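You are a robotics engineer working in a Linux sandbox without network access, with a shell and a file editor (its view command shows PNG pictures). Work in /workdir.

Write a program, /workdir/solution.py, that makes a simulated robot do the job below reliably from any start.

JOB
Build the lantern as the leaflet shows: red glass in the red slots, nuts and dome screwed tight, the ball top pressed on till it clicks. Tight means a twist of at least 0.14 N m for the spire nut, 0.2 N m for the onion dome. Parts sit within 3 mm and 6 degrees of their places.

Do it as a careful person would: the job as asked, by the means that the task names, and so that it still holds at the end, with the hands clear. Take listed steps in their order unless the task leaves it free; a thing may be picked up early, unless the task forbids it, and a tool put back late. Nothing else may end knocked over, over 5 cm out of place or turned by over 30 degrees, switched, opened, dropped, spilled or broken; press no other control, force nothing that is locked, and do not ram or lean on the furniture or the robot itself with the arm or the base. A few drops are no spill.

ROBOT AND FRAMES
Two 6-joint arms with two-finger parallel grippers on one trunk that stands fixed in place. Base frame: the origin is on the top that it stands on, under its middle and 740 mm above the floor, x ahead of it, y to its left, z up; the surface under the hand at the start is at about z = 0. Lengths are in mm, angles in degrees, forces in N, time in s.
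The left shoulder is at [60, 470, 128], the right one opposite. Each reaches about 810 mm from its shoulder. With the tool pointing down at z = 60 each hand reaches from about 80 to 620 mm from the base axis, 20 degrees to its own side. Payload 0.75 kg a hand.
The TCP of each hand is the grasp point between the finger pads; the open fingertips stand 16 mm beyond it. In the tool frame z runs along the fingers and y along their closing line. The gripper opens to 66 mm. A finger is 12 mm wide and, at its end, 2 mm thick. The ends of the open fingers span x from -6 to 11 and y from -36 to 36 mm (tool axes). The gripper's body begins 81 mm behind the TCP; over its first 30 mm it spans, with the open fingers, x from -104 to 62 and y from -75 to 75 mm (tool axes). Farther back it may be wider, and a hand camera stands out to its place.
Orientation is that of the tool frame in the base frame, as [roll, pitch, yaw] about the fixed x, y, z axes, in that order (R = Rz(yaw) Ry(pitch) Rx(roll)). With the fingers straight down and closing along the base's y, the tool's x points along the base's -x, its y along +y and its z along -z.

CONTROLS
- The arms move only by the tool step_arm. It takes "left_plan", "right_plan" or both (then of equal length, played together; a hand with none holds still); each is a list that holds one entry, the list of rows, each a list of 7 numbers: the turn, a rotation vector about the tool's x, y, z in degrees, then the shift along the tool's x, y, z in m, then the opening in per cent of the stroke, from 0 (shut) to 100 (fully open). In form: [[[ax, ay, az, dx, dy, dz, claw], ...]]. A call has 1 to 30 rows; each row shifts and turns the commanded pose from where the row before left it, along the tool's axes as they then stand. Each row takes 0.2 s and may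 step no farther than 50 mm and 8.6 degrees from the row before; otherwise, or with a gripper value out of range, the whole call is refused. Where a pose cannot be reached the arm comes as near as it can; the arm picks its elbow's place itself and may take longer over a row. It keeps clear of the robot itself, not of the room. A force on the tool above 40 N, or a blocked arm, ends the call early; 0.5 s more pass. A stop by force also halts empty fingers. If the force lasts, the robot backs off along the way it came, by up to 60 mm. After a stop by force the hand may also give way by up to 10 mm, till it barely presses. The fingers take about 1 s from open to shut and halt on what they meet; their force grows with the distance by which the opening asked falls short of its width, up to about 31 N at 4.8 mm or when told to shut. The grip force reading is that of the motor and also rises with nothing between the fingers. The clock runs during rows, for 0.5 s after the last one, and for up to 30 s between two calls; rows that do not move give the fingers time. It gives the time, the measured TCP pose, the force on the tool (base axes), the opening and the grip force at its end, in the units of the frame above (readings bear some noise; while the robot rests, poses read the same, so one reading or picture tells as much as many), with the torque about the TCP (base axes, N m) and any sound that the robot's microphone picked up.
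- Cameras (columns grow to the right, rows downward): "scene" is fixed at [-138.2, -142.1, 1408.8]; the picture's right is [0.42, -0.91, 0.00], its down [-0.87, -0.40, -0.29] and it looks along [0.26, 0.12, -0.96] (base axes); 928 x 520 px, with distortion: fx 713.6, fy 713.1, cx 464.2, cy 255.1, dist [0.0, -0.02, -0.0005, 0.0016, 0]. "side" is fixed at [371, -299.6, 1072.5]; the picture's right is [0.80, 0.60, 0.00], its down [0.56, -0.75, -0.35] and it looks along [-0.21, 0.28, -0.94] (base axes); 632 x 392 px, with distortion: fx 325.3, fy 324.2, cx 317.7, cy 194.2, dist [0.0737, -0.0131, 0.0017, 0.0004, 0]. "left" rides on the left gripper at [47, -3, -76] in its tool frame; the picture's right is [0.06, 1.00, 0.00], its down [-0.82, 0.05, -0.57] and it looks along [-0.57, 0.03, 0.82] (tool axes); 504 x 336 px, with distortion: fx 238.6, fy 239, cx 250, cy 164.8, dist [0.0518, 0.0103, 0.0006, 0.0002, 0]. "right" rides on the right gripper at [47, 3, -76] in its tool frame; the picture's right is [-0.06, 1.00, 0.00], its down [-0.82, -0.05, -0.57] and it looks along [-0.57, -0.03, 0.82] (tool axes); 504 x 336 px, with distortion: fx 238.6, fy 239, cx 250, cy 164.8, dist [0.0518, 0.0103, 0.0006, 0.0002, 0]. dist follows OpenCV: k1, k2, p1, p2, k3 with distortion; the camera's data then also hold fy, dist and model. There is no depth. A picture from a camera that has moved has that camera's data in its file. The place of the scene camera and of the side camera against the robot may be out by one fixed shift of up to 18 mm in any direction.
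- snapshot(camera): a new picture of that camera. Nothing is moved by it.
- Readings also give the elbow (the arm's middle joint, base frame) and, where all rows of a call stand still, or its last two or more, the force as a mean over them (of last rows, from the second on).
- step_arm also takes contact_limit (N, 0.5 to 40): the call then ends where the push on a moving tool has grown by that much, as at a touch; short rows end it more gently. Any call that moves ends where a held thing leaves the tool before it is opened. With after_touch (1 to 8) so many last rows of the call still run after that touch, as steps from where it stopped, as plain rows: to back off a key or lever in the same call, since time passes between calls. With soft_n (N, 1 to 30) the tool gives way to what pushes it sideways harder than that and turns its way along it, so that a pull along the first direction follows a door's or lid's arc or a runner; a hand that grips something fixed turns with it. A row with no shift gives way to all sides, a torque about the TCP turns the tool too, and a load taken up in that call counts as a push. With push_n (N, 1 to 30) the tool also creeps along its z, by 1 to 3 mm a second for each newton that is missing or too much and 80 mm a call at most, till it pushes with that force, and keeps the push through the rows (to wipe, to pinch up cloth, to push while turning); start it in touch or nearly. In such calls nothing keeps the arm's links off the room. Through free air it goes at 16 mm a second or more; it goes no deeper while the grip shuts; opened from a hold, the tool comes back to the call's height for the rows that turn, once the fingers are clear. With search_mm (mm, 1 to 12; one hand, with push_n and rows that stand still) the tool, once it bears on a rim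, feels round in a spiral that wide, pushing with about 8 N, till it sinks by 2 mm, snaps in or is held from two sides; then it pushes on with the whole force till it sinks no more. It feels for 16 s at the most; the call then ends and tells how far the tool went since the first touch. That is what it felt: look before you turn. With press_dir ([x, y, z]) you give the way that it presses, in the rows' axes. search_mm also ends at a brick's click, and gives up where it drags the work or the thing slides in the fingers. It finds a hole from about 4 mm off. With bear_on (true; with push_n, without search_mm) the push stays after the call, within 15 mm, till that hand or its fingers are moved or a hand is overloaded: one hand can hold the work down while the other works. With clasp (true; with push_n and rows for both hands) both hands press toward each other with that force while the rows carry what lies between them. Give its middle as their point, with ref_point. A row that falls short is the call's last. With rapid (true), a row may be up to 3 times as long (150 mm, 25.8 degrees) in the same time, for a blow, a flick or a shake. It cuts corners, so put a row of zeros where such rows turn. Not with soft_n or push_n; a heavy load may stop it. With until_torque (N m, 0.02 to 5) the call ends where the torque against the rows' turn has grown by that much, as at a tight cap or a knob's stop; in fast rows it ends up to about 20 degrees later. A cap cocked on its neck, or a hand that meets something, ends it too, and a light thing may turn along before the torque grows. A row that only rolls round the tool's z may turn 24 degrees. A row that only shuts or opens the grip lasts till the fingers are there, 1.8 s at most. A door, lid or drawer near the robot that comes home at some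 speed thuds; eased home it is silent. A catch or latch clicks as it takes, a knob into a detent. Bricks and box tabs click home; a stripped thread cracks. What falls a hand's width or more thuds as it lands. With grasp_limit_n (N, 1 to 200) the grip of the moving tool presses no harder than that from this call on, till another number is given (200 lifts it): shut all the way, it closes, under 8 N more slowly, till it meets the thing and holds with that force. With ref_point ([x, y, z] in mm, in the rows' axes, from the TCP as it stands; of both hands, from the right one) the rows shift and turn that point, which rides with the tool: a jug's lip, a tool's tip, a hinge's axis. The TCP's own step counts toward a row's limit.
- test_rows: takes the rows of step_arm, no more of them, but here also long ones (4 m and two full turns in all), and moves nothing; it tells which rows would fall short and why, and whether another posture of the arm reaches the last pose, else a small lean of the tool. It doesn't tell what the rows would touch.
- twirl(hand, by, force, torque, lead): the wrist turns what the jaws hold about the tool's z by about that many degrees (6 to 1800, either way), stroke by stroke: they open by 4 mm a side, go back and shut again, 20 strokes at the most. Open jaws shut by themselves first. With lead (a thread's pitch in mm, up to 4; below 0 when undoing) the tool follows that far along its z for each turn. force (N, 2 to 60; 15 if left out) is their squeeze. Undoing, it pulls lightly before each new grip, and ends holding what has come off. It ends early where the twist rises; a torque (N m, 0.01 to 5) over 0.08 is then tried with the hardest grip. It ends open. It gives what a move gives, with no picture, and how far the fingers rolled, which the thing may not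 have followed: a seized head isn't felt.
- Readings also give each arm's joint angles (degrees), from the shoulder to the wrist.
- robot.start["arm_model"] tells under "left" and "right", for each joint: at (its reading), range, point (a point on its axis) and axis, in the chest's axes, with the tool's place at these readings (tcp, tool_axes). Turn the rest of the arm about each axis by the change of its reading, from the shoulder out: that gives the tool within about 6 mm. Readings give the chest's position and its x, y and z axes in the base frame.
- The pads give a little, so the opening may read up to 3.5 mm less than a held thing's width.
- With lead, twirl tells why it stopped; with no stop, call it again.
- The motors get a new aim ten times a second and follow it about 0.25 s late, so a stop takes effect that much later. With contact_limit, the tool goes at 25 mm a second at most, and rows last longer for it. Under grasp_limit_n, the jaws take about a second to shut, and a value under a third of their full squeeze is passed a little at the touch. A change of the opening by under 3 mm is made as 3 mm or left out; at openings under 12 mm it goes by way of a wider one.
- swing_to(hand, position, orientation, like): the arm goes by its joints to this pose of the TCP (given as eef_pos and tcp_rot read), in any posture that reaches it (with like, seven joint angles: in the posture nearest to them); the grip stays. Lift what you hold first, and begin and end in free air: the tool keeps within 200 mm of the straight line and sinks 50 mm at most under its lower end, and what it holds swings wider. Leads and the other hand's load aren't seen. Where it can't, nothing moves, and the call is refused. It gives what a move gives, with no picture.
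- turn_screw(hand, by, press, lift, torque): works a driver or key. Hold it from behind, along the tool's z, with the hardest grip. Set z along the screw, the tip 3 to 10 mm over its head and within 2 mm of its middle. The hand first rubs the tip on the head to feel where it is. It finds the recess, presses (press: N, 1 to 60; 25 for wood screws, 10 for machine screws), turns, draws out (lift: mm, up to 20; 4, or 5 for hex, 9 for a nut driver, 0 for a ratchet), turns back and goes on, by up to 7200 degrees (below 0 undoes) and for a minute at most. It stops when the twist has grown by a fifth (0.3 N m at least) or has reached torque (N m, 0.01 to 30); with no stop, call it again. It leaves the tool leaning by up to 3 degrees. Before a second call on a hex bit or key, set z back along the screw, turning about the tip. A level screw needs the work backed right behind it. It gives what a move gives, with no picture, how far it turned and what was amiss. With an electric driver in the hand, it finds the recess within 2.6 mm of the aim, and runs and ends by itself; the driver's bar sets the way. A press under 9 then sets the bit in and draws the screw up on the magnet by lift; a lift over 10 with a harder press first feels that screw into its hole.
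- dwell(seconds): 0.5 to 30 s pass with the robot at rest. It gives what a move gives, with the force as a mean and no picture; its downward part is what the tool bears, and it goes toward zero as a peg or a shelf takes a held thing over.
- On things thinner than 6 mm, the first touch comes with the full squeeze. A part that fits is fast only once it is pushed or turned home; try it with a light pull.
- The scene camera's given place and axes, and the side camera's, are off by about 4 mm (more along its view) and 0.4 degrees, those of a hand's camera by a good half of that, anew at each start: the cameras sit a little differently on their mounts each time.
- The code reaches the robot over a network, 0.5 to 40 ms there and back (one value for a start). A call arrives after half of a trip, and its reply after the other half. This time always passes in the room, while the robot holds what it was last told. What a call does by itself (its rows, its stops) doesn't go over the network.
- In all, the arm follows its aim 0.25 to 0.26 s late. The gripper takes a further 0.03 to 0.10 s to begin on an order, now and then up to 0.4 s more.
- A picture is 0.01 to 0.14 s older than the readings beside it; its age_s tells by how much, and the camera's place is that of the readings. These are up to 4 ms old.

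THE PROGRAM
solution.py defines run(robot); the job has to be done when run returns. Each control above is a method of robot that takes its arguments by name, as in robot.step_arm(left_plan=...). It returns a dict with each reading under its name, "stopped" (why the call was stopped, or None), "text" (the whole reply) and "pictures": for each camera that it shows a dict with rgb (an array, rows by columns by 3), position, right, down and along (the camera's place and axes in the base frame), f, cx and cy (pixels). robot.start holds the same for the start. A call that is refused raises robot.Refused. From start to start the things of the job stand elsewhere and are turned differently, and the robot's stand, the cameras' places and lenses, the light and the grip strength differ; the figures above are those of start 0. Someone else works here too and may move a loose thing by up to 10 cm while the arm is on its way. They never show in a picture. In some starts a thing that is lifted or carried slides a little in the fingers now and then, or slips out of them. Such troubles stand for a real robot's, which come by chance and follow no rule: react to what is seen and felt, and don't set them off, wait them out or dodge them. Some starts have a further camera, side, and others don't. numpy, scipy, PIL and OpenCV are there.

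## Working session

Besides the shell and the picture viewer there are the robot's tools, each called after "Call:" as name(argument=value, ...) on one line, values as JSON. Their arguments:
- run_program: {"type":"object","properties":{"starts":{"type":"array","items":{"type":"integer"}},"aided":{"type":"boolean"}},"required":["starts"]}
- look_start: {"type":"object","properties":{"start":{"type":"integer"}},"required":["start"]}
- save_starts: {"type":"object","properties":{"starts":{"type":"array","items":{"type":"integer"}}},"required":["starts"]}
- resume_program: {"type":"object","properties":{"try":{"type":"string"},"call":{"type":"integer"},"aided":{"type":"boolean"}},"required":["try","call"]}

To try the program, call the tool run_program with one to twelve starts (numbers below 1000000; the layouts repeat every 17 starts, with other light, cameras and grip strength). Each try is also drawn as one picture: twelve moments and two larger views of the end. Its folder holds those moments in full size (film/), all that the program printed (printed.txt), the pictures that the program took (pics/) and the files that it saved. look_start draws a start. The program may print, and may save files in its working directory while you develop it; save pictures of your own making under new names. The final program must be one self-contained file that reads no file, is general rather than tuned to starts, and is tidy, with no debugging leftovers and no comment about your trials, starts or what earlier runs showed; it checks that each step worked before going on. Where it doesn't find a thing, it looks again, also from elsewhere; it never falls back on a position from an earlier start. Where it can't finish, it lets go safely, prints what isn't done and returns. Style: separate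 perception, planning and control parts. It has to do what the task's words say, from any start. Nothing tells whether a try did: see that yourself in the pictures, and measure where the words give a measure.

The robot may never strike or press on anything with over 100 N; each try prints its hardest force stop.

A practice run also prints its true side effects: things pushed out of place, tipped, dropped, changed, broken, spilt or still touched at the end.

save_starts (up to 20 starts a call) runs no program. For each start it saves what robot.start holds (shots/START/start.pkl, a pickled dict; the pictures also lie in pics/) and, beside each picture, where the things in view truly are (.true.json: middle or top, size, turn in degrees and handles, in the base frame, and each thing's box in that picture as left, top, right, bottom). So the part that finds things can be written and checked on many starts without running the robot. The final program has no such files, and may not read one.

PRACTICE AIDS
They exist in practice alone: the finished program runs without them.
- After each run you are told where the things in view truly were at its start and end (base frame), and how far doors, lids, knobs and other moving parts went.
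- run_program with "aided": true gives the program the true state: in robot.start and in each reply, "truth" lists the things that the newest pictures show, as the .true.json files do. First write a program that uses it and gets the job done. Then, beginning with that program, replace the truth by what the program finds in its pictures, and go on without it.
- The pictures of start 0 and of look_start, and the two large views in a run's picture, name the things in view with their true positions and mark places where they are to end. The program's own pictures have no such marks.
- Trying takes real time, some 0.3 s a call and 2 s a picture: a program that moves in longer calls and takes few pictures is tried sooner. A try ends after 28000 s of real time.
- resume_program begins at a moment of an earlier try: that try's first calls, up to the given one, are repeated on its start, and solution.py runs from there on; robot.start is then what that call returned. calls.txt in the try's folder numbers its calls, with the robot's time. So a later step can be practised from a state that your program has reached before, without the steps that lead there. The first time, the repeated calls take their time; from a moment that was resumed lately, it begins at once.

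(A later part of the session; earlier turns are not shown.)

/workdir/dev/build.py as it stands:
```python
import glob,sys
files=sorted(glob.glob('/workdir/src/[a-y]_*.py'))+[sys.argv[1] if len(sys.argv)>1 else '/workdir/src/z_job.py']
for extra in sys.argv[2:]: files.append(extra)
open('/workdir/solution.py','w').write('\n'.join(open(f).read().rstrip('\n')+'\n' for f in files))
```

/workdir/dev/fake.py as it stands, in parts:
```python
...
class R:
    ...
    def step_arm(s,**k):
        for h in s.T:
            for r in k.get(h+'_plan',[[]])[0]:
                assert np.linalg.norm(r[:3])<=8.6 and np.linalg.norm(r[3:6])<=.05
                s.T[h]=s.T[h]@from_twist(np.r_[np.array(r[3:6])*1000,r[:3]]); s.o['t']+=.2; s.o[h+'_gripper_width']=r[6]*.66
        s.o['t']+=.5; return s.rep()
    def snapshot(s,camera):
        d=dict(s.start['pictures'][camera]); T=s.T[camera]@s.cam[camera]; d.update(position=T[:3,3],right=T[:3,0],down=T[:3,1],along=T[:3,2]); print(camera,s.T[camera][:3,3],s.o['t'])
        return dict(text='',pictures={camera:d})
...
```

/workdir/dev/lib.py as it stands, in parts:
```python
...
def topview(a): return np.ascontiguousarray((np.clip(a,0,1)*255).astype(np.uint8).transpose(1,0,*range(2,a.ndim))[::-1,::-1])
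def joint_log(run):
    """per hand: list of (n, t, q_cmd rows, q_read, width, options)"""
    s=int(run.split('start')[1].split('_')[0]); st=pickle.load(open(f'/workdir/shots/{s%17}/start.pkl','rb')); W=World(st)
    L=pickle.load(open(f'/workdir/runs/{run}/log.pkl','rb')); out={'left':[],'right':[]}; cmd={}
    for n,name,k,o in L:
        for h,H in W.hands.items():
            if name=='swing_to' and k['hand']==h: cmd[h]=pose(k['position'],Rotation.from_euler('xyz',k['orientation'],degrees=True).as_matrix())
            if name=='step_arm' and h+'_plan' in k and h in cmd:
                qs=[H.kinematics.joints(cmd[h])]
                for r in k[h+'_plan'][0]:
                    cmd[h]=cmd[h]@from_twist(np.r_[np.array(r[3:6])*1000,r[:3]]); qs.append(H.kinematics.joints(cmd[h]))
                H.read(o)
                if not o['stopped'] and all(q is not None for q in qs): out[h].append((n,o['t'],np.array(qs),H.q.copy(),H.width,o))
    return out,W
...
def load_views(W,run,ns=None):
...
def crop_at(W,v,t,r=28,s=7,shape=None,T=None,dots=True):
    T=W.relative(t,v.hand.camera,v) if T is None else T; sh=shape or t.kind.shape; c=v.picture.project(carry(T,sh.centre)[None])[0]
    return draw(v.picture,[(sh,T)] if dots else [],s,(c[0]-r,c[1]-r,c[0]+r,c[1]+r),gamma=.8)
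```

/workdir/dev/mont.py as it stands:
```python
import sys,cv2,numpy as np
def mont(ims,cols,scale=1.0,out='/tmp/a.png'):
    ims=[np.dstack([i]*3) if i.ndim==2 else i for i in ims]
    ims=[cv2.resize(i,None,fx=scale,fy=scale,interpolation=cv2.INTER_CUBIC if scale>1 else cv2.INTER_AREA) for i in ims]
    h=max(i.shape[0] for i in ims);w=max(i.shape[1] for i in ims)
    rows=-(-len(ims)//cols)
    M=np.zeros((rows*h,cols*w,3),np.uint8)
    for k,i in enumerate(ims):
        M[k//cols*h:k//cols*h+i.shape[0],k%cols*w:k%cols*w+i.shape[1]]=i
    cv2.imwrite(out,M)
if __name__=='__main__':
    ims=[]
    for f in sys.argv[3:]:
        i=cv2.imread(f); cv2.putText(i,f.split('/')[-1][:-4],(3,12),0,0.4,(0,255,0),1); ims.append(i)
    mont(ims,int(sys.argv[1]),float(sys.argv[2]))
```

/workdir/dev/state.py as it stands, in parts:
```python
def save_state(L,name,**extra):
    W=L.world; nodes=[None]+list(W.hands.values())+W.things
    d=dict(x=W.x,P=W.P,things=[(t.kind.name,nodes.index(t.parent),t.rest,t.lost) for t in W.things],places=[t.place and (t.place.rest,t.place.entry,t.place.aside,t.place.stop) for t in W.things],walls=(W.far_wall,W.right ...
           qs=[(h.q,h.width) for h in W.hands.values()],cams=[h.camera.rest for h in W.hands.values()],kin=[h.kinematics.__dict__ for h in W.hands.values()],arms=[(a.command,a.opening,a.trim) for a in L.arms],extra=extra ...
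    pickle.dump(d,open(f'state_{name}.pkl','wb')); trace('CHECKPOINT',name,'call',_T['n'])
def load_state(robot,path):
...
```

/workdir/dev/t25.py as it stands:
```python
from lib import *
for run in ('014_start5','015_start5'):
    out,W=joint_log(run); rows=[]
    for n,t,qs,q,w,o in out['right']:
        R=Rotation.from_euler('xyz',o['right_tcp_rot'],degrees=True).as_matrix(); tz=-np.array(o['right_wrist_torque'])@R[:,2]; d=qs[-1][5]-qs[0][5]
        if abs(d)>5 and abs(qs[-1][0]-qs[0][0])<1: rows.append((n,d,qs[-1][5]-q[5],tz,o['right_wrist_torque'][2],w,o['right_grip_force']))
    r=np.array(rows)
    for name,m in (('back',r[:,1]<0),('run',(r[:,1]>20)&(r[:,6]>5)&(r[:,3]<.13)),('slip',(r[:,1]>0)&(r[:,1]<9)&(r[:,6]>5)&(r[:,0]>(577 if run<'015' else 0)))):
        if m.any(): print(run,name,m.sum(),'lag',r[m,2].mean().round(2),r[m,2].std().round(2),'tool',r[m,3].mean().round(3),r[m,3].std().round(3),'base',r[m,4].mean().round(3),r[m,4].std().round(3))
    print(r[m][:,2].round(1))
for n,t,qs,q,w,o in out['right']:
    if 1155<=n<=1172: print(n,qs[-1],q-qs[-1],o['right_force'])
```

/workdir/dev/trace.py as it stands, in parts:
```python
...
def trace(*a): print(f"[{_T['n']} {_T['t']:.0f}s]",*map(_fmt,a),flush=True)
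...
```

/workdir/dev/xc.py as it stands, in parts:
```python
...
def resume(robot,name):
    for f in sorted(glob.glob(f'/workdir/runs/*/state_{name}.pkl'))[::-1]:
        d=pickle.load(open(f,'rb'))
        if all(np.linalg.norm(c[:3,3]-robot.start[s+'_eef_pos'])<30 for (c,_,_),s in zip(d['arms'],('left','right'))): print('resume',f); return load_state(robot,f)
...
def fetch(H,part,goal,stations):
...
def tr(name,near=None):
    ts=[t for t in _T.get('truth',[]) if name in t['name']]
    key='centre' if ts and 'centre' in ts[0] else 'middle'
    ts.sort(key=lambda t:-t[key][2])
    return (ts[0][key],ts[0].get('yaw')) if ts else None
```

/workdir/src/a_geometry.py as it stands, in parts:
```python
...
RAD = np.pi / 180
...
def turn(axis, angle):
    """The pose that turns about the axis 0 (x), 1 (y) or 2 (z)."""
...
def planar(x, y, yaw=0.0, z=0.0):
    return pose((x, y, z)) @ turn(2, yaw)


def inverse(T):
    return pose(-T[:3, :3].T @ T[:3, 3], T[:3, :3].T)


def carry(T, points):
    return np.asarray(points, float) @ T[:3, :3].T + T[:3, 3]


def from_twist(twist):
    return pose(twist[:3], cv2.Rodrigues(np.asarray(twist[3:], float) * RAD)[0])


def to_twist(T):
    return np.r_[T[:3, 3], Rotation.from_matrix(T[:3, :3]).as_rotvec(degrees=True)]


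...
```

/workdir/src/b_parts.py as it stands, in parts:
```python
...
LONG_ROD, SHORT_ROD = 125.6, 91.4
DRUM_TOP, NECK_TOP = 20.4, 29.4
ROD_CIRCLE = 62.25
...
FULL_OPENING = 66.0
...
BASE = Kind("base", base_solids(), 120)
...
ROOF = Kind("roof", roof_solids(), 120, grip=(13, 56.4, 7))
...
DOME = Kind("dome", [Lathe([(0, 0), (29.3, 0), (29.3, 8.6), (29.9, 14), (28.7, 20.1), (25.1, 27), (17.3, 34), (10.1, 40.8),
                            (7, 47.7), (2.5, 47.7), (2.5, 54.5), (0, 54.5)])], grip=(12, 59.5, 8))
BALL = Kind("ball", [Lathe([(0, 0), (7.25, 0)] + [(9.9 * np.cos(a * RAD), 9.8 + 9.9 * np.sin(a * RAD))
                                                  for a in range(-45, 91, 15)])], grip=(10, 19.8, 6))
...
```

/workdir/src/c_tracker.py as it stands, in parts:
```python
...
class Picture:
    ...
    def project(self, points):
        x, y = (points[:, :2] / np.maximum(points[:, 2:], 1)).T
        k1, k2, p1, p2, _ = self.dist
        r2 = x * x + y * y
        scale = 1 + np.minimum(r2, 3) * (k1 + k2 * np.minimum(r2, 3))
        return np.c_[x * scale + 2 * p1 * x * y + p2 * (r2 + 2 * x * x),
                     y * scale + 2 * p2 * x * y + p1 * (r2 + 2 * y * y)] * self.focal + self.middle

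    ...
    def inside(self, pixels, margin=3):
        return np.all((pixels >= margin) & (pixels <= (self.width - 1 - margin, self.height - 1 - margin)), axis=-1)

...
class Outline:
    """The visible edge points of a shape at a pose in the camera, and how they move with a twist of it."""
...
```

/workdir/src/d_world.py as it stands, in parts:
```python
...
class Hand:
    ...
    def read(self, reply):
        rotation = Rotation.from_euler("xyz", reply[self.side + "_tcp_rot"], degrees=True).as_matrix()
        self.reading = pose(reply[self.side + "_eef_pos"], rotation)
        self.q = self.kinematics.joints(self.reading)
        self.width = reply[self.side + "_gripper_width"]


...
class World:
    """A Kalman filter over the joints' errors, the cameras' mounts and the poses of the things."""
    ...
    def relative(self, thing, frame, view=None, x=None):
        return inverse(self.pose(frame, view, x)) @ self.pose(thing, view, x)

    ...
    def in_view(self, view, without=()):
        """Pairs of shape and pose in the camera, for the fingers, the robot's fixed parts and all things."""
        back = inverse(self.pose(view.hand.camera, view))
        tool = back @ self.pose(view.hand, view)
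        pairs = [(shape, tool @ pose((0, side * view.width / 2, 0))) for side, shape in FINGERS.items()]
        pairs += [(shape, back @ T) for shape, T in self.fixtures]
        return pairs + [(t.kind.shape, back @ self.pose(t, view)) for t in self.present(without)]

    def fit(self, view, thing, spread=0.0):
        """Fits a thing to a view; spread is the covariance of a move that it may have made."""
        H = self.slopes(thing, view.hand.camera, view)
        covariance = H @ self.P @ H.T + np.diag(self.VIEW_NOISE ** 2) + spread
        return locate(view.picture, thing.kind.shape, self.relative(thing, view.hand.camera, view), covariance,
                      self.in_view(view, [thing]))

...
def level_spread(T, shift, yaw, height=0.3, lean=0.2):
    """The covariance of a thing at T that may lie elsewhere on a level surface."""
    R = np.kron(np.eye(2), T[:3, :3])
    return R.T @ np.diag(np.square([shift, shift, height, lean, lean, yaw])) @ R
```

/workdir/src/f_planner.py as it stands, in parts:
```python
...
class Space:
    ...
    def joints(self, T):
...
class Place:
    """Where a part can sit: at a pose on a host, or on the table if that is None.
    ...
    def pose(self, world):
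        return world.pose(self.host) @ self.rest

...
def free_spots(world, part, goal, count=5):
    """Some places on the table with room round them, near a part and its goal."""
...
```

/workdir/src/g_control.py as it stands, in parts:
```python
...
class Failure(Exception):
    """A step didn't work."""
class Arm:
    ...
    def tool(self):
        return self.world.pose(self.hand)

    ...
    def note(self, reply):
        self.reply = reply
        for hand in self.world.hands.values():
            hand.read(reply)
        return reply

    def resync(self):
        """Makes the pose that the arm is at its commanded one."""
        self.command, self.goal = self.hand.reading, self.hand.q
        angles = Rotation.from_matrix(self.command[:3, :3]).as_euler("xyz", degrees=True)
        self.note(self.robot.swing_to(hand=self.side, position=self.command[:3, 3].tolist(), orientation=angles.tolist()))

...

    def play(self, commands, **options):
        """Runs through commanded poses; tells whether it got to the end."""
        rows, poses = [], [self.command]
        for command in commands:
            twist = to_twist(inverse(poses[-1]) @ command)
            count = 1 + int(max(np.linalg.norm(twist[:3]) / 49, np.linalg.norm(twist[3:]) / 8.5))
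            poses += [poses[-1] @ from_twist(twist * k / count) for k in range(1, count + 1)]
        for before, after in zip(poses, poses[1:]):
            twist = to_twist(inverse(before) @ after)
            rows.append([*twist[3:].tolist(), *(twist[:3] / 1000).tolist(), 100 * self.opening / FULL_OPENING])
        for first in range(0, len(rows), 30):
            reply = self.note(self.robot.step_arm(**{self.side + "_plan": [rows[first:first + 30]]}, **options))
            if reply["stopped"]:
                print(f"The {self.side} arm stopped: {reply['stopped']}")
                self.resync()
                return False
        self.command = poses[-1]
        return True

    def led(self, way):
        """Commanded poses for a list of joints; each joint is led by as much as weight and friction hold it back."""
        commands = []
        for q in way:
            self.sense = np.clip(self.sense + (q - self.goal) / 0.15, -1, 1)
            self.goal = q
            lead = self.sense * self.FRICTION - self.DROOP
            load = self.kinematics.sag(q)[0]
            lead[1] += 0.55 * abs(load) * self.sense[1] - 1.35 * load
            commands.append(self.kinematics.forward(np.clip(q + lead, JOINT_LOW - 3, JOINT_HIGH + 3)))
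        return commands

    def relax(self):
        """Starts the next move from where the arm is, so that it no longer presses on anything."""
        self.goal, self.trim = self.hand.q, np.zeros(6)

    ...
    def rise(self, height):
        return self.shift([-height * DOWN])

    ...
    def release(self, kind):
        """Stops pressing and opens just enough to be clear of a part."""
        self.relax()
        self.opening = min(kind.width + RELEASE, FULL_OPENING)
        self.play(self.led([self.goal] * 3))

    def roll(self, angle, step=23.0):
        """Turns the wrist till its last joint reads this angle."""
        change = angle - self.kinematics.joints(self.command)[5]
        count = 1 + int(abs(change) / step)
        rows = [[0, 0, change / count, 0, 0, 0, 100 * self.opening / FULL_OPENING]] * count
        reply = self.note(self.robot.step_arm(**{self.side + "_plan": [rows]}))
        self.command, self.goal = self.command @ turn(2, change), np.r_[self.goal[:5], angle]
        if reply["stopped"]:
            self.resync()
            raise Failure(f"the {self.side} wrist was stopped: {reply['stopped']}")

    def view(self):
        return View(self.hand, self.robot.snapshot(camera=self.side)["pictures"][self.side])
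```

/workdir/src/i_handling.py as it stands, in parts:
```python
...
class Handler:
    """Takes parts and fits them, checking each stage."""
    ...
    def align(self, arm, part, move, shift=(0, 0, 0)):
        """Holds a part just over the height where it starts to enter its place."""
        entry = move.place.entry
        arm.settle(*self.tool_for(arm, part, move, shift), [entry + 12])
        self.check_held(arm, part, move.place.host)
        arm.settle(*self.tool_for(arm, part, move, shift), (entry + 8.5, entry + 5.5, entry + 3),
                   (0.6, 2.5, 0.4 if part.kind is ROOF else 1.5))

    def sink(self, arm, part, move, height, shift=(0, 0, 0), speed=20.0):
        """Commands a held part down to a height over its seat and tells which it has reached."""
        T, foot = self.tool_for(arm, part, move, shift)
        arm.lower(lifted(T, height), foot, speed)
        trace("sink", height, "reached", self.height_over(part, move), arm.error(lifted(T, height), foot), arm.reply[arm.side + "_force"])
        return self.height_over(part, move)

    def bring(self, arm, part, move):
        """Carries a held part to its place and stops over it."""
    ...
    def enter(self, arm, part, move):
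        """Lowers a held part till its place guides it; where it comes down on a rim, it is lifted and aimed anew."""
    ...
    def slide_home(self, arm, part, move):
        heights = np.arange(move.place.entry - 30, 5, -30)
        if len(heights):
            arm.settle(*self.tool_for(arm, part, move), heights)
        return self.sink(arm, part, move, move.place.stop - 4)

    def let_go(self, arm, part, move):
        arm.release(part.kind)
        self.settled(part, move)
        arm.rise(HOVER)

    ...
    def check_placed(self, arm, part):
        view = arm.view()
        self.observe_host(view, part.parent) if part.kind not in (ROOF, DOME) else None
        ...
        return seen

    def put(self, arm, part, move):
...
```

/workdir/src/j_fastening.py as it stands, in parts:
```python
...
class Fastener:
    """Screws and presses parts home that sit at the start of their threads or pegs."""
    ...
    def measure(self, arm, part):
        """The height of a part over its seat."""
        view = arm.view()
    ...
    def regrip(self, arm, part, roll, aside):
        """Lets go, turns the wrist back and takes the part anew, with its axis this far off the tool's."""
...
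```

```bash
cd /workdir/dev && export OMP_NUM_THREADS=1 OPENBLAS_NUM_THREADS=1 && python3 - <<'E'
s=open('lib.py').read()
s=s.replace("def joint_log(run):","def joint_log(run,state=None):").replace("cmd={}\n","cmd={}\n    if state: cmd=dict(zip(('left','right'),[a[0] for a in pickle.load(open('/workdir/runs/'+state,'rb'))['arms']]))\n")
open('lib.py','w').write(s)
E
sed -i "s/for run in ('014_start5','015_start5')/for run in ('015_start5',)/; s#joint_log(run)#joint_log(run,'010_start5/state_roof.pkl')#" t25.py; python3 t25.py
```

```text
015_start5 back 25 lag 0.16 0.43 tool -0.008 0.024 base -0.008 0.025
015_start5 run 137 lag 1.48 0.43 tool 0.038 0.025 base 0.04 0.026
015_start5 slip 81 lag 1.85 0.52 tool 0.135 0.063 base 0.136 0.063
[0.6 0.6 0.7 0.8 1.  1.  0.7 1.5 1.4 1.7 1.5 1.3 1.6 1.4 1.6 1.2 1.2 1.2 1.3 1.3 1.3 1.8 1.8 1.9 2.  2.  1.5 1.7 1.6 2.  2.  1.8 1.8 2.  1.9 1.6 1.9 1.8 1.8 2.3 1.9 1.9 2.1 1.9 1.7 2.1 2.1 1.9 2.2
 2.1 2.2 2.  2.2 1.9 2.3 1.8 2.  1.3 1.7 1.5 2.  2.  2.  2.  2.4 2.7 2.5 2.7 2.7 2.2 1.9 2.7 2.4 2.3 2.6 2.3 2.7 2.7 2.2 2.7 2.7]
1155 [  7.16   5.98 118.07  -0.44  56.84   8.13] [ 0.04  2.34 -2.07  0.03  0.18 -1.12] [2.4, 1.4, 6.9]
1157 [  7.21   9.33 120.5   -0.99  51.14   8.57] [-0.25  2.09 -2.17  0.54  0.36 -1.63] [2.3, 1.9, 5.9]
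1158 [  7.47   9.4  122.74  -1.27  48.84   9.45] [-0.55  2.   -1.82  0.38  0.03 -2.25] [5.0, 0.4, 5.7]
1160 [  7.39   9.79 123.28  -1.15  47.61   8.82] [-0.48  1.98 -2.16  0.35  0.48 -1.68] [2.3, -0.4, 6.9]
1161 [  7.71  10.23 123.58  -1.19  46.86   9.68] [-0.51  2.02 -2.2   0.39  0.49 -2.24] [3.3, -0.9, 6.5]
1162 [  7.67  10.26 123.61  -1.22  46.8   10.04] [-0.43  2.07 -2.22  0.32  0.58 -2.09] [1.2, 0.2, 6.7]
1163 [  7.63  10.27 123.66  -1.17  46.7   10.14] [-0.38  2.08 -2.21  0.27  0.61 -2.18] [1.7, 1.1, 5.7]
1164 [  7.59  10.28 123.71  -1.12  46.58  10.24] [-0.42  2.12 -1.87  0.32  0.06 -2.01] [4.5, 1.2, 4.8]
1165 [  7.62   9.95 123.54  -1.14  46.86  10.07] [-0.45  2.44 -1.62  0.34 -0.28 -1.75] [0.7, -0.4, -0.6]
1166 [  7.62   9.95 123.54  -1.14  46.86  10.07] [-0.39  2.43 -1.58  0.2  -0.29 -1.6 ] [4.4, 1.1, -0.2]
1167 [  7.3    5.84 118.49  -1.09  54.31   8.53] [-0.08  3.49 -0.75  0.26 -0.29 -1.22] [-1.5, 1.2, -10.4]
1168 [67.35 34.77 51.05 -1.72 92.57  7.67] [-0.36  0.91  0.64  0.3  -0.08 -1.33] [5.5, 11.5, 6.7]
1169 [67.35 34.73 53.61 -1.72 90.06  7.69] [-0.33  0.98  0.55  0.31  0.02 -1.37] [5.5, 12.1, 6.7]
1171 [67.14 37.05 53.78 -1.07 90.01  7.62] [-0.17 -0.29  1.02  0.28 -0.48 -1.34] [0.4, 3.7, 4.2]
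1172 [67.18 37.43 53.65 -1.41 89.77  8.33] [-0.25  0.05  1.15  0.12 -0.19 -1.69] [-4.1, -11.7, -1.5]
```

```bash
cd /workdir/dev && export OMP_NUM_THREADS=1 OPENBLAS_NUM_THREADS=1 && cat > t26.py <<'E'
from lib import *
log=pickle.load(open('/workdir/runs/015_start5/log.pkl','rb')); W=World(pickle.load(open('/workdir/shots/5/start.pkl','rb'))); H=W.hands['right']
c0=pickle.load(open('/workdir/runs/010_start5/state_roof.pkl','rb'))['arms'][1][0]
for da,ds in ((9,9),(2,9),(2,4),(1,9),(3,4),(2,5),('rad3',9),('rad4',9)):
    c=c0.copy(); out=[]
    for n,name,k,o in log:
        if 'right_plan' in k:
            for r in k['right_plan'][0]:
                a=np.round(r[:3],da) if isinstance(da,int) else np.round(np.array(r[:3])*RAD,int(da[3]))/RAD
                c=c@from_twist(np.r_[np.round(r[3:6],ds)*1000,a])
            if n in (533,690,1155,1162): H.read(o); out.append((H.q-H.kinematics.joints(c))[[0,1,2,5]])
    print(da,ds,*out)
print([ (n,len(k['right_plan'][0]),k['right_plan'][0][0][2]) for n,name,k,o in log if 'right_plan' in k and 557<n<580])
E
python3 t26.py; sed -n '560,562p' ../runs/015_start5/calls.txt
```

```text
9 9 [-0.18  0.16  0.43 -0.06] [-0.15  0.48 -0.3  -0.58] [ 0.04  2.34 -2.07 -1.12] [-0.43  2.07 -2.22 -2.09]
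2 9 [-0.19  0.17  0.42 -0.05] [-0.2   0.12  0.39 -0.25] [-0.    0.91 -0.42 -0.  ] [-0.41  0.79 -0.58 -0.87]
2 4 [-0.18  0.2   0.44 -0.02] [-0.15  0.13  0.42 -0.2 ] [-0.01  0.77 -0.41 -0.01] [-0.39  0.64 -0.52 -0.85]
1 9 [-0.25  0.09  0.53 -0.13] [-0.2  -0.44  1.6   0.26] [ -1.4  -10.46  13.55   8.91] [-1.57 -9.71 13.5   8.49]
3 4 [-0.17  0.19  0.45 -0.03] [-0.11  0.45 -0.21 -0.5 ] [ 0.01  2.03 -1.87 -1.01] [-0.41  1.77 -1.98 -1.94]
2 5 [-0.2   0.18  0.42 -0.05] [-0.2   0.13  0.37 -0.25] [ 0.    0.94 -0.42  0.  ] [-0.41  0.83 -0.58 -0.86]
rad3 9 [-0.13  0.08  0.49 -0.14] [ 0.12  2.93 -5.   -3.14] [  1.17  12.44 -12.99  -7.43] [  0.42  11.25 -13.41  -8.5 ]
rad4 9 [-0.2   0.18  0.4  -0.05] [-0.17  0.37 -0.1  -0.43] [-0.01  1.68 -1.3  -0.61] [-0.44  1.48 -1.45 -1.54]
[(558, 1, np.float64(17.57047035389186)), (559, 3, np.float64(15.333333333333334)), (560, 3, np.float64(15.333333333333334)), (561, 3, np.float64(15.333333333333334)), (562, 3, -0.4493092531664028), (563, 15, np.float64(-21.96484469915464)), (565, 1, 0.687810129454487), (566, 1, -0.04939433168811844), (567, 2, 0.0), (568, 1, np.float64(7.1740310426987435)), (569, 3, np.float64(15.333333333333334)), (570, 2, np.float64(22.999999999999993)), (571, 3, np.float64(15.333333333333334)), (572, 3, np.float64(15.333333333333334)), (573, 3, np.float64(15.333333333333334)), (574, 3, np.float64(15.333333333333334)), (575, 3, np.float64(15.333333333333334)), (576, 3, -0.8102588526897591), (577, 15, np.float64(-21.942652605130753)), (579, 1, 0.5736549549779855)]
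560 691.0 s step_arm
561 692.2 s step_arm
562 693.3 s step_arm
```

```bash
cd /workdir && python3 - <<'E'
f='src/g_control.py'; s=open(f).read()
a=s.index("    def play(self"); b=s.index("    def led(self")
s=s[:a]+'''    def send(self, poses, **options):
        """Commands one pose a row; tells whether the arm got to the last. Rows are rounded as the robot rounds them."""
        for first in range(0, len(poses), 30):
            rows = []
            for T in poses[first:first + 30]:
                twist = to_twist(inverse(self.command) @ T)
                shift, rotation = twist[:3].round(1), twist[3:].round(2)
                self.command = self.command @ from_twist(np.r_[shift, rotation])
                rows.append([*rotation.tolist(), *(shift / 1000).tolist(), 100 * self.opening / FULL_OPENING])
            reply = self.note(self.robot.step_arm(**{self.side + "_plan": [rows]}, **options))
            if reply["stopped"]:
                print(f"The {self.side} arm stopped: {reply['stopped']}")
                self.resync()
                return False
        return True

    def play(self, commands, **options):
        """Runs through commanded poses, in as many rows as it takes."""
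        poses = [self.command]
        for command in commands:
            twist = to_twist(inverse(poses[-1]) @ command)
            count = 1 + int(max(np.linalg.norm(twist[:3]) / 49, np.linalg.norm(twist[3:]) / 8.5))
            poses += [poses[-1] @ from_twist(twist * k / count) for k in range(1, count + 1)]
        return self.send(poses[1:], **options)

'''+s[b:]
a=s.index("    def roll(self"); b=s.index("    def view(self")
s=s[:a]+'''    def roll(self, angle):
        """Turns the wrist's last joint to this angle."""
        change = angle - self.kinematics.joints(self.command)[5]
        self.goal = np.r_[self.goal[:5], angle]
        steps = np.linspace(0, change, 2 + int(abs(change) / 23.5))[1:]
        if not self.send([self.command @ turn(2, step) for step in steps]):
            raise Failure(f"the {self.side} wrist was stopped")

'''+s[b:]
open(f,'w').write(s)
E
cd dev; export OMP_NUM_THREADS=1 OPENBLAS_NUM_THREADS=1; cat > t27.py <<'E'
from lib import *
L,ex=load_state(None,'/workdir/runs/015_start5/state_nuts.pkl'); W=L.world
V=load_views(W,'015_start5',range(680,1190)); dome=[t for t in W.things if t.kind is DOME][0]; ball=[t for t in W.things if t.kind is BALL][0]
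ims=[]
for t,k in ((dome,3),(ball,4)):
    c=[]
    for n,v in V.items():
        T=W.relative(t,v.hand.camera,v); p=carry(T,t.kind.shape.centre)
        if p[2]>30 and v.picture.inside(v.picture.project(p[None]),25)[0] and len(Outline(v.picture,t.kind.shape,T,W.in_view(v,[t])).local)>25 and n<1165: c.append((np.linalg.norm(p),n))
    for d,n in sorted(c)[:k]:
        v=V[n]; f=W.fit(v,t,level_spread(np.eye(4),2,1)); print(n,d,f.match); r=1.0*t.kind.shape.radius*238/d; s=int(190/r)+1
        ims.append(cv2.resize(crop_at(W,v,t,r,s,T=f.T),(380,380)))
mont(ims,4)
E
python3 t27.py
```

```text
1159 87.33036797060164 0.6951734469152205
1156 116.88113990799236 0.8380321015610389
```

View /tmp/a.png

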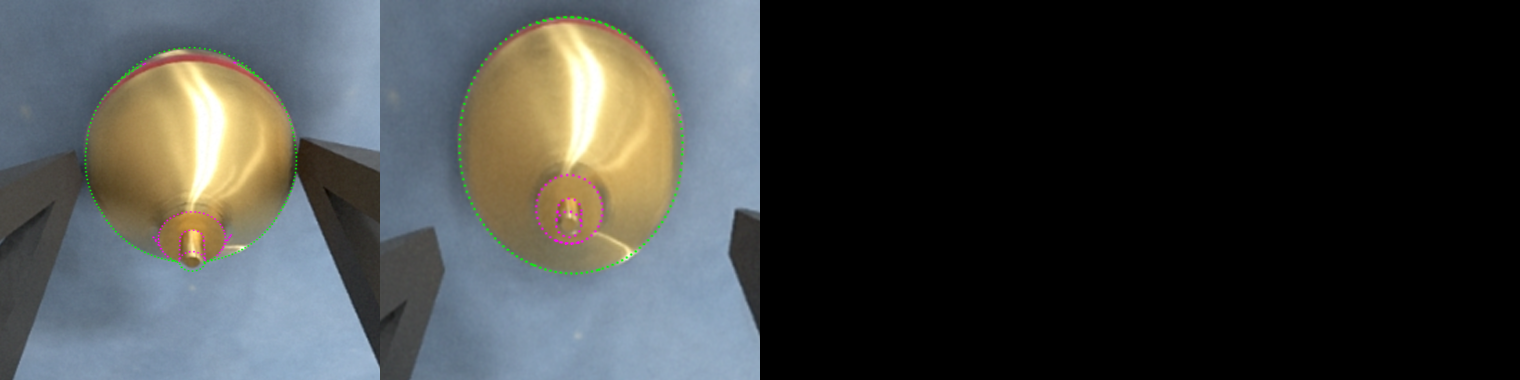

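```bash
cd /workdir && sed -i 's/(7, 47.7), (2.5, 47.7), (2.5, 54.5), (0, 54.5)\])\], grip=(12, 59.5, 8))/(7, SHOULDER), (2.1, SHOULDER), (2.1, SPIKE_TOP), (0, SPIKE_TOP)])], grip=(12, 59, 8))/; s/^DRUM_TOP, NECK_TOP = 20.4, 29.4/DRUM_TOP, NECK_TOP = 20.4, 29.4\nSHOULDER, SPIKE_TOP = 47.8, 55.6/' src/b_parts.py && cat dev/xc.py > dev/x6.py && cat >> dev/x6.py <<'E'
def run(robot):
    L,ex=resume(robot,'roof'); W=L.world; H=Handler(L); F=Fastener(H)
    of=lambda k:[t for t in W.things if t.kind is k]; base=of(BASE)[0]; roof=of(ROOF)[0]
    dome=of(DOME)[0]; goal=Place(roof,planar(0,0,0,DRUM_TOP),NECK_TOP-DRUM_TOP,stop=5.5)
    arm,move=fetch(H,dome,goal,lambda:free_spots(W,dome,goal)); H.bring(arm,dome,move); H.enter(arm,dome,move); H.slide_home(arm,dome,move)
    def st(): trace('D',round(arm.hand.q[5]),arm.twist,arm.tool[:3,3],arm.hand.width)
    for k in range(6):
        hit=False
        for a in np.arange(165,arm.hand.q[5]+5,-23)[::-1]:
            arm.roll(a); st()
            if arm.twist>0.14: hit=True; break
        if k==0:
            W.put(dome,roof,goal.rest,(.5,.5,2,.3,.3,0)); dome.place=goal; W.x[dome.index[2]]=4.5
        if hit: break
        F.regrip(arm,dome,-165,0.3)
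    F.regrip(arm,dome,-60,2.0)
    save_state(L,'domeseat',**ex)
    arm.relax(); arm.play(arm.led([arm.goal])); n=0
    for k in range(16):
        arm.play([arm.command@pose((2,0,0))@turn(2,4)@pose((-2,0,0))]); st(); robot.snapshot(camera='scene'); trace(tr('base'),tr('onion'),tr('roof'))
        n+=arm.twist>0.33
        if n>1: break
    arm.release(DOME); arm.rise(45); trace('dome',F.measure(arm,dome))
    save_state(L,'dome',**ex)
    ball=of(BALL)[0]; goal=Place(dome,planar(0,0,0,SHOULDER),SPIKE_TOP-SHOULDER,stop=2)
    arm,move=fetch(H,ball,goal,lambda:free_spots(W,ball,goal)); H.bring(arm,ball,move); H.align(arm,ball,move)
    save_state(L,'ballover',seat=move.seat,**ex)
    for h in (6,3,0,-3,-6,-9,-12): H.sink(arm,ball,move,h)
    H.let_go(arm,ball,move); H.check_placed(arm,ball); trace(tr('ball'),tr('onion'))
E
python3 dev/build.py dev/x6.py dev/state.py dev/trace.py
```

```text
(no output)
```

Call:
resume_program(try="010_start5", call=513, aided=true)

```text
start 5: the program ran to its end; ended at 738 s after 108 calls; force stops 0; side effects: none; picture: runs/016_start5/film.png
truly, at the start (base frame, mm): lantern base middle [247.0, -27.0, 63.0], turned -89.0 degrees; candle socket middle [512.0, -415.0, 14.0], turned 11.0 degrees; short candle middle [388.0, -121.0, 29.0], turned -100.0 degrees; lantern column middle [130.0, 351.0, 60.0], turned -62.0 degrees; pierced brass panel middle [373.0, 370.0, 59.0], turned -24.0 degrees; lantern column middle [153.0, 307.0, 60.0], turned -62.0 degrees; red glass panel middle [388.0, 221.0, 59.0], turned -24.0 degrees; lantern column middle [176.0, 263.0, 60.0], turned -62.0 degrees; pierced brass panel middle [378.0, 320.0, 59.0], turned -24.0 degrees; lantern column middle [199.0, 219.0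, 60.0], turned -62.0 degrees; red glass panel middle [394.0, 171.0, 59.0], turned -24.0 degrees; lantern column middle [223.0, 174.0, 60.0], turned -62.0 degrees; pierced brass panel middle [383.0, 270.0, 59.0], turned -24.0 degrees; lantern column middle [246.0, 130.0, 60.0], turned -62.0 degrees; red glass panel middle [399.0, 121.0, 59.0], turned -24.0 degrees; lantern roof middle [261.0, -277.0, 14.0], turned -84.0 degrees
truly, at the end (base frame, mm): lantern base middle [247.0, -27.0, 63.0], turned -89.0 degrees; lantern column middle [247.0, 36.0, 64.0], turned -12.0 degrees; lantern column middle [193.0, 4.0, 64.0], turned -74.0 degrees; red glass panel middle [221.0, 20.0, 63.0], turned -149.0 degrees; pierced brass panel middle [193.0, -26.0, 63.0], turned -89.0 degrees; lantern column middle [194.0, -59.0, 64.0], turned -74.0 degrees; red glass panel middle [221.0, -74.0, 63.0], turned -29.0 degrees; lantern roof middle [247.0, -27.0, 126.0], turned -90.0 degrees; spire nut middle [472.0, -130.0, 10.0], turned -58.0 degrees; spire nut middle [466.0, -74.0, 10.0], turned -21.0 degrees; spire nut middle [419.0, -270.0, 10.0], turned -38.0 degrees; onion dome middle [247.0, -27.0, 162.0], turned -126.0 degrees; ball top middle [247.0, -27.0, 194.0], turned -89.0 degrees; column board middle [188.0, 241.0, 14.0], turned -62.0 degrees; panel rack middle [385.0, 244.0, 13.0], turned -84.0 degrees; leaflet middle [629.0, -34.0, 133.0], turned -90.0 degrees
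0. 0.]
[600 718s] settle 8 [ 0.98 -0.75 -0.18 -0.05 -0.06  0.13] [-0.86  0.69 -0.07 -0.12 -0.01  0.09]
[601 718s] fit 601 ball match 0.90 n 61 cost 29.66 d [-0.14 -0.72  2.35 -0.39  0.16 -0.14]
[602 719s] settle 4 [ 0.92 -0.56  0.19  0.17 -0.38  0.27] [-0.86  0.69 -0.07 -0.12 -0.01  0.09]
[603 720s] settle 0.50 [-0.02 -0.2   0.07 -0.21 -0.27  0.16] [-1.51  1.08 -0.17 -0.17  0.11 -0.07]
[604 721s] gripped ball 18.20 23.10
[605 722s] lifted 18.20 [ 532.19 -279.69   32.14]
[607 728s] settle 19.80 [-1.84 -0.75 -1.53  0.12  0.37  0.04] [0. 0. 0. 0. 0. 0.]
[608 728s] fit 608 base match 0.50 n 18 cost 1.07 d [ 0.06 -0.28  0.11  0.02  0.01  0.05]
[608 728s] fit 608 roof match 0.87 n 89 cost 5.47 d [ 0.16  0.16 -0.21  0.02 -0.04 -0.34]
[608 728s] fit 608 dome match 0.82 n 114 cost 0.97 d [-0.08  0.26  0.03 -0.01 -0.05  0.  ]
[608 728s] fit 608 ball match 0.64 n 48 cost 3.15 d [ 0.2   0.74  1.42  1.41 -0.45 -0.  ]
[608 728s] held True 18.20 [ 0.19  0.71  1.27  1.41 -0.45 -0.  ] spread 0.53
[609 729s] settle 16.30 [-2.75 -1.67  1.02  0.38  0.13  0.29] [0. 0. 0. 0. 0. 0.]
[610 730s] settle 13.30 [-0.47  0.46  2.11  0.51 -0.06  0.19] [ 1.93  1.17 -0.51 -0.12 -0.04 -0.17]
[611 731s] settle 10.80 [ 0.41 -0.32 -0.29  0.2   0.01 -0.02] [ 2.26  0.84 -1.57 -0.27 -0.02 -0.29]
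[611 731s] CHECKPOINT ballover call 611
[612 732s] sink 6 reached 6.41 [ 0.66 -0.11  0.41  0.16  0.15 -0.13] [7.3, 17.8, 7.5]
[613 732s] sink 3 reached 6.02 [ 0.45  0.14  3.02  0.3   0.19 -0.14] [7.5, 22.2, 12.6]
[614 733s] sink 0 reached 2.63 [ 0.38  0.03  2.63  0.47  0.09 -0.15] [10.0, 23.8, 13.0]
[615 734s] sink -3 reached 2.64 [ 0.41  0.19  5.64  0.65 -0.01 -0.16] [9.1, 22.9, 13.2]
[616 734s] sink -6 reached 2.55 [ 0.45  0.23  8.55  1.04 -0.13 -0.17] [8.0, 21.0, 14.6]
[617 735s] sink -9 reached 2.57 [ 0.41  0.15 11.57  1.38 -0.33 -0.18] [7.6, 21.1, 16.7]
[618 736s] sink -12 reached 2.49 [ 0.37  0.22 14.49  1.86 -0.5  -0.19] [7.4, 20.4, 17.8]
[621 738s] fit 621 base match 0.54 n 24 cost 2.54 d [ 0.15 -0.29  0.19  0.02  0.02  0.17]
[621 738s] fit 621 roof match 0.90 n 105 cost 3.48 d [-0.32 -0.15 -0.24  0.01  0.   -0.19]
[621 738s] fit 621 dome match 0.83 n 115 cost 0.66 d [-0.09 -0.21 -0.1  -0.01 -0.02  0.  ]
[621 738s] fit 621 ball match 0.60 n 36 cost 8.65 d [ 1.5   1.85 -2.77 -0.3   0.12 -0.  ]
[621 738s] placed ball True [ 1.4   1.72 -2.58 -0.28  0.11  0.  ]
[621 738s] ([247.0, -27.0, 194.0], -89.0) ([247.0, -27.0, 162.0], -126.0)
[621 738s] CHECKPOINT end call 621
[621 738s] real 249.06 cpu 7.65
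```

```bash
cd /workdir && grep -v -E "settle|fit.*(base|roof)" runs/016_start5/printed.txt | cut -c1-150 | awk '/\] D /{printf "%s:%s:%s  ",$4,$5,$8; next} {print}' | head -70
```

```text
resume /workdir/runs/010_start5/state_roof.pkl
[513 0s] move dome right 1.16 tilt 0.00 direct True [253.07 -26.39 131.74]
[515 640s] fit 515 dome match 0.83 n 221 cost 3.40 d [-0.66 -0.64  0.48  0.12 -0.14 -0.13]
[518 642s] fit 518 dome match 0.69 n 260 cost 1.31 d [ 0.19 -0.2   0.34  0.03 -0.23 -0.23]
[522 647s] gripped dome 57.40 22.60
[523 648s] lifted 57.40 [ 340.37 -435.99   34.3 ]
[526 653s] fit 526 dome match 0.62 n 277 cost 0.91 d [ 0.21  0.12  0.06 -0.22 -0.5   0.  ]
[526 653s] held True 57.40 [ 0.21  0.08  0.05 -0.21 -0.5  -0.  ] spread 0.38
[530 656s] sink 3.00 reached 4.82 [ 0.25  0.27  1.82  0.29  0.16 -0.07] [4.8, 11.7, 14.5]
[531 657s] sink 1.50 reached 4.32 [ 0.25  0.37  2.82  0.29  0.16 -0.07] [3.0, 10.0, 14.6]
26:0.04:154.45]  49:0.09:154.05]  72:0.06:153.75]  95:0.06:153.55]  118:0.02:153.35]  141:0.06:153.23]  164:0.05:153.04]  [541 667s] fit 541 dome match 0.60 n 296 cost 3.16 d [-0.02 -0.13  0.28  0.27  0.5   0.  ]
[541 667s] fit 541 dome match 0.60 n 296 cost 0.32 d [-0.03 -0.01  0.02  0.05  0.09  0.  ]
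[544 670s] regrip 4.79 [ 0.2   0.18 21.38]
-158:0.08:157.52]  -135:0.03:157.42]  -112:0.06:157.42]  -89:0.05:157.31]  -66:0.04:157.31]  -43:0.06:157.3  -20:0.08:157.2  3:0.08:157.1  26:0.07:157.1  50:0.08:156.9  72:0.08:156.8  95:0.06:156.71]  118:0.03:156.5  141:0.05:156.4  164:0.06:156.4  [562 686s] fit 562 dome match 0.62 n 274 cost 3.99 d [ 0.17  0.34 -0.68  0.01 -0.01  0.  ]
[562 686s] fit 562 dome match 0.62 n 274 cost 0.50 d [ 0.05  0.17 -0.38  0.02 -0.01  0.  ]
[565 689s] regrip 4.06 [ 0.09  0.49 19.82]
-158:0.11:155.25]  -135:0.05:155.45]  -112:0.05:155.46]  -89:0.09:155.06]  -66:0.08:155.15]  -43:0.09:155.15]  -20:0.05:154.96]  3:0.06:154.96]  26:0.06:155.24]  48:0.15:155.25]  [578 699s] fit 578 dome match 0.67 n 271 cost 15.70 d [-0.41 -0.04 -1.06 -0.07 -0.38 -0.01]
[578 699s] fit 578 dome match 0.69 n 269 cost 4.04 d [-0.1  -0.02 -0.49  0.   -0.29 -0.  ]
[582 703s] regrip 3.04 [ 2.09 -0.21 20.24]
[582 703s] CHECKPOINT domeseat call 582
-56:0.16:154.53]  [585 704s] ([247.0, -27.0, 63.0], -89.0) ([247.0, -26.0, 162.0], -114.0) ([247.0, -26.0, 126.0], -90.0)
-52:0.17:153.83]  [587 705s] ([247.0, -27.0, 63.0], -89.0) ([247.0, -26.0, 162.0], -115.0) ([247.0, -26.0, 126.0], -90.0)
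-48:0.26:153.73]  [589 706s] ([247.0, -27.0, 63.0], -89.0) ([247.0, -27.0, 162.0], -119.0) ([247.0, -27.0, 126.0], -90.0)
-45:0.34:153.73]  [591 707s] ([247.0, -27.0, 63.0], -89.0) ([247.0, -27.0, 162.0], -122.0) ([247.0, -27.0, 126.0], -90.0)
-41:0.41:153.73]  [593 707s] ([247.0, -27.0, 63.0], -89.0) ([247.0, -27.0, 162.0], -126.0) ([247.0, -27.0, 126.0], -90.0)
[596 710s] fit 596 dome match 0.71 n 212 cost 1.30 d [ 0.2   0.16  0.22 -0.03 -0.06  0.  ]
[596 710s] fit 596 dome match 0.72 n 211 cost 0.57 d [ 0.09  0.07  0.17 -0.05 -0.08  0.  ]
[596 710s] dome 3.31
[596 710s] CHECKPOINT dome call 596
[596 710s] move ball right 1.08 tilt 0.00 direct True [253.21 -25.99 182.47]
[598 716s] fit 598 ball match 0.71 n 37 cost 4.53 d [-0.46  1.36  0.54 -0.05 -0.02 -0.02]
[601 718s] fit 601 ball match 0.90 n 61 cost 29.66 d [-0.14 -0.72  2.35 -0.39  0.16 -0.14]
[604 721s] gripped ball 18.20 23.10
[605 722s] lifted 18.20 [ 532.19 -279.69   32.14]
[608 728s] fit 608 dome match 0.82 n 114 cost 0.97 d [-0.08  0.26  0.03 -0.01 -0.05  0.  ]
[608 728s] fit 608 ball match 0.64 n 48 cost 3.15 d [ 0.2   0.74  1.42  1.41 -0.45 -0.  ]
[608 728s] held True 18.20 [ 0.19  0.71  1.27  1.41 -0.45 -0.  ] spread 0.53
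[611 731s] CHECKPOINT ballover call 611
[612 732s] sink 6 reached 6.41 [ 0.66 -0.11  0.41  0.16  0.15 -0.13] [7.3, 17.8, 7.5]
[613 732s] sink 3 reached 6.02 [ 0.45  0.14  3.02  0.3   0.19 -0.14] [7.5, 22.2, 12.6]
[614 733s] sink 0 reached 2.63 [ 0.38  0.03  2.63  0.47  0.09 -0.15] [10.0, 23.8, 13.0]
[615 734s] sink -3 reached 2.64 [ 0.41  0.19  5.64  0.65 -0.01 -0.16] [9.1, 22.9, 13.2]
[616 734s] sink -6 reached 2.55 [ 0.45  0.23  8.55  1.04 -0.13 -0.17] [8.0, 21.0, 14.6]
[617 735s] sink -9 reached 2.57 [ 0.41  0.15 11.57  1.38 -0.33 -0.18] [7.6, 21.1, 16.7]
[618 736s] sink -12 reached 2.49 [ 0.37  0.22 14.49  1.86 -0.5  -0.19] [7.4, 20.4, 17.8]
[621 738s] fit 621 dome match 0.83 n 115 cost 0.66 d [-0.09 -0.21 -0.1  -0.01 -0.02  0.  ]
[621 738s] fit 621 ball match 0.60 n 36 cost 8.65 d [ 1.5   1.85 -2.77 -0.3   0.12 -0.  ]
[621 738s] placed ball True [ 1.4   1.72 -2.58 -0.28  0.11  0.  ]
[621 738s] ([247.0, -27.0, 194.0], -89.0) ([247.0, -27.0, 162.0], -126.0)
[621 738s] CHECKPOINT end call 621
[621 738s] real 249.06 cpu 7.65
```

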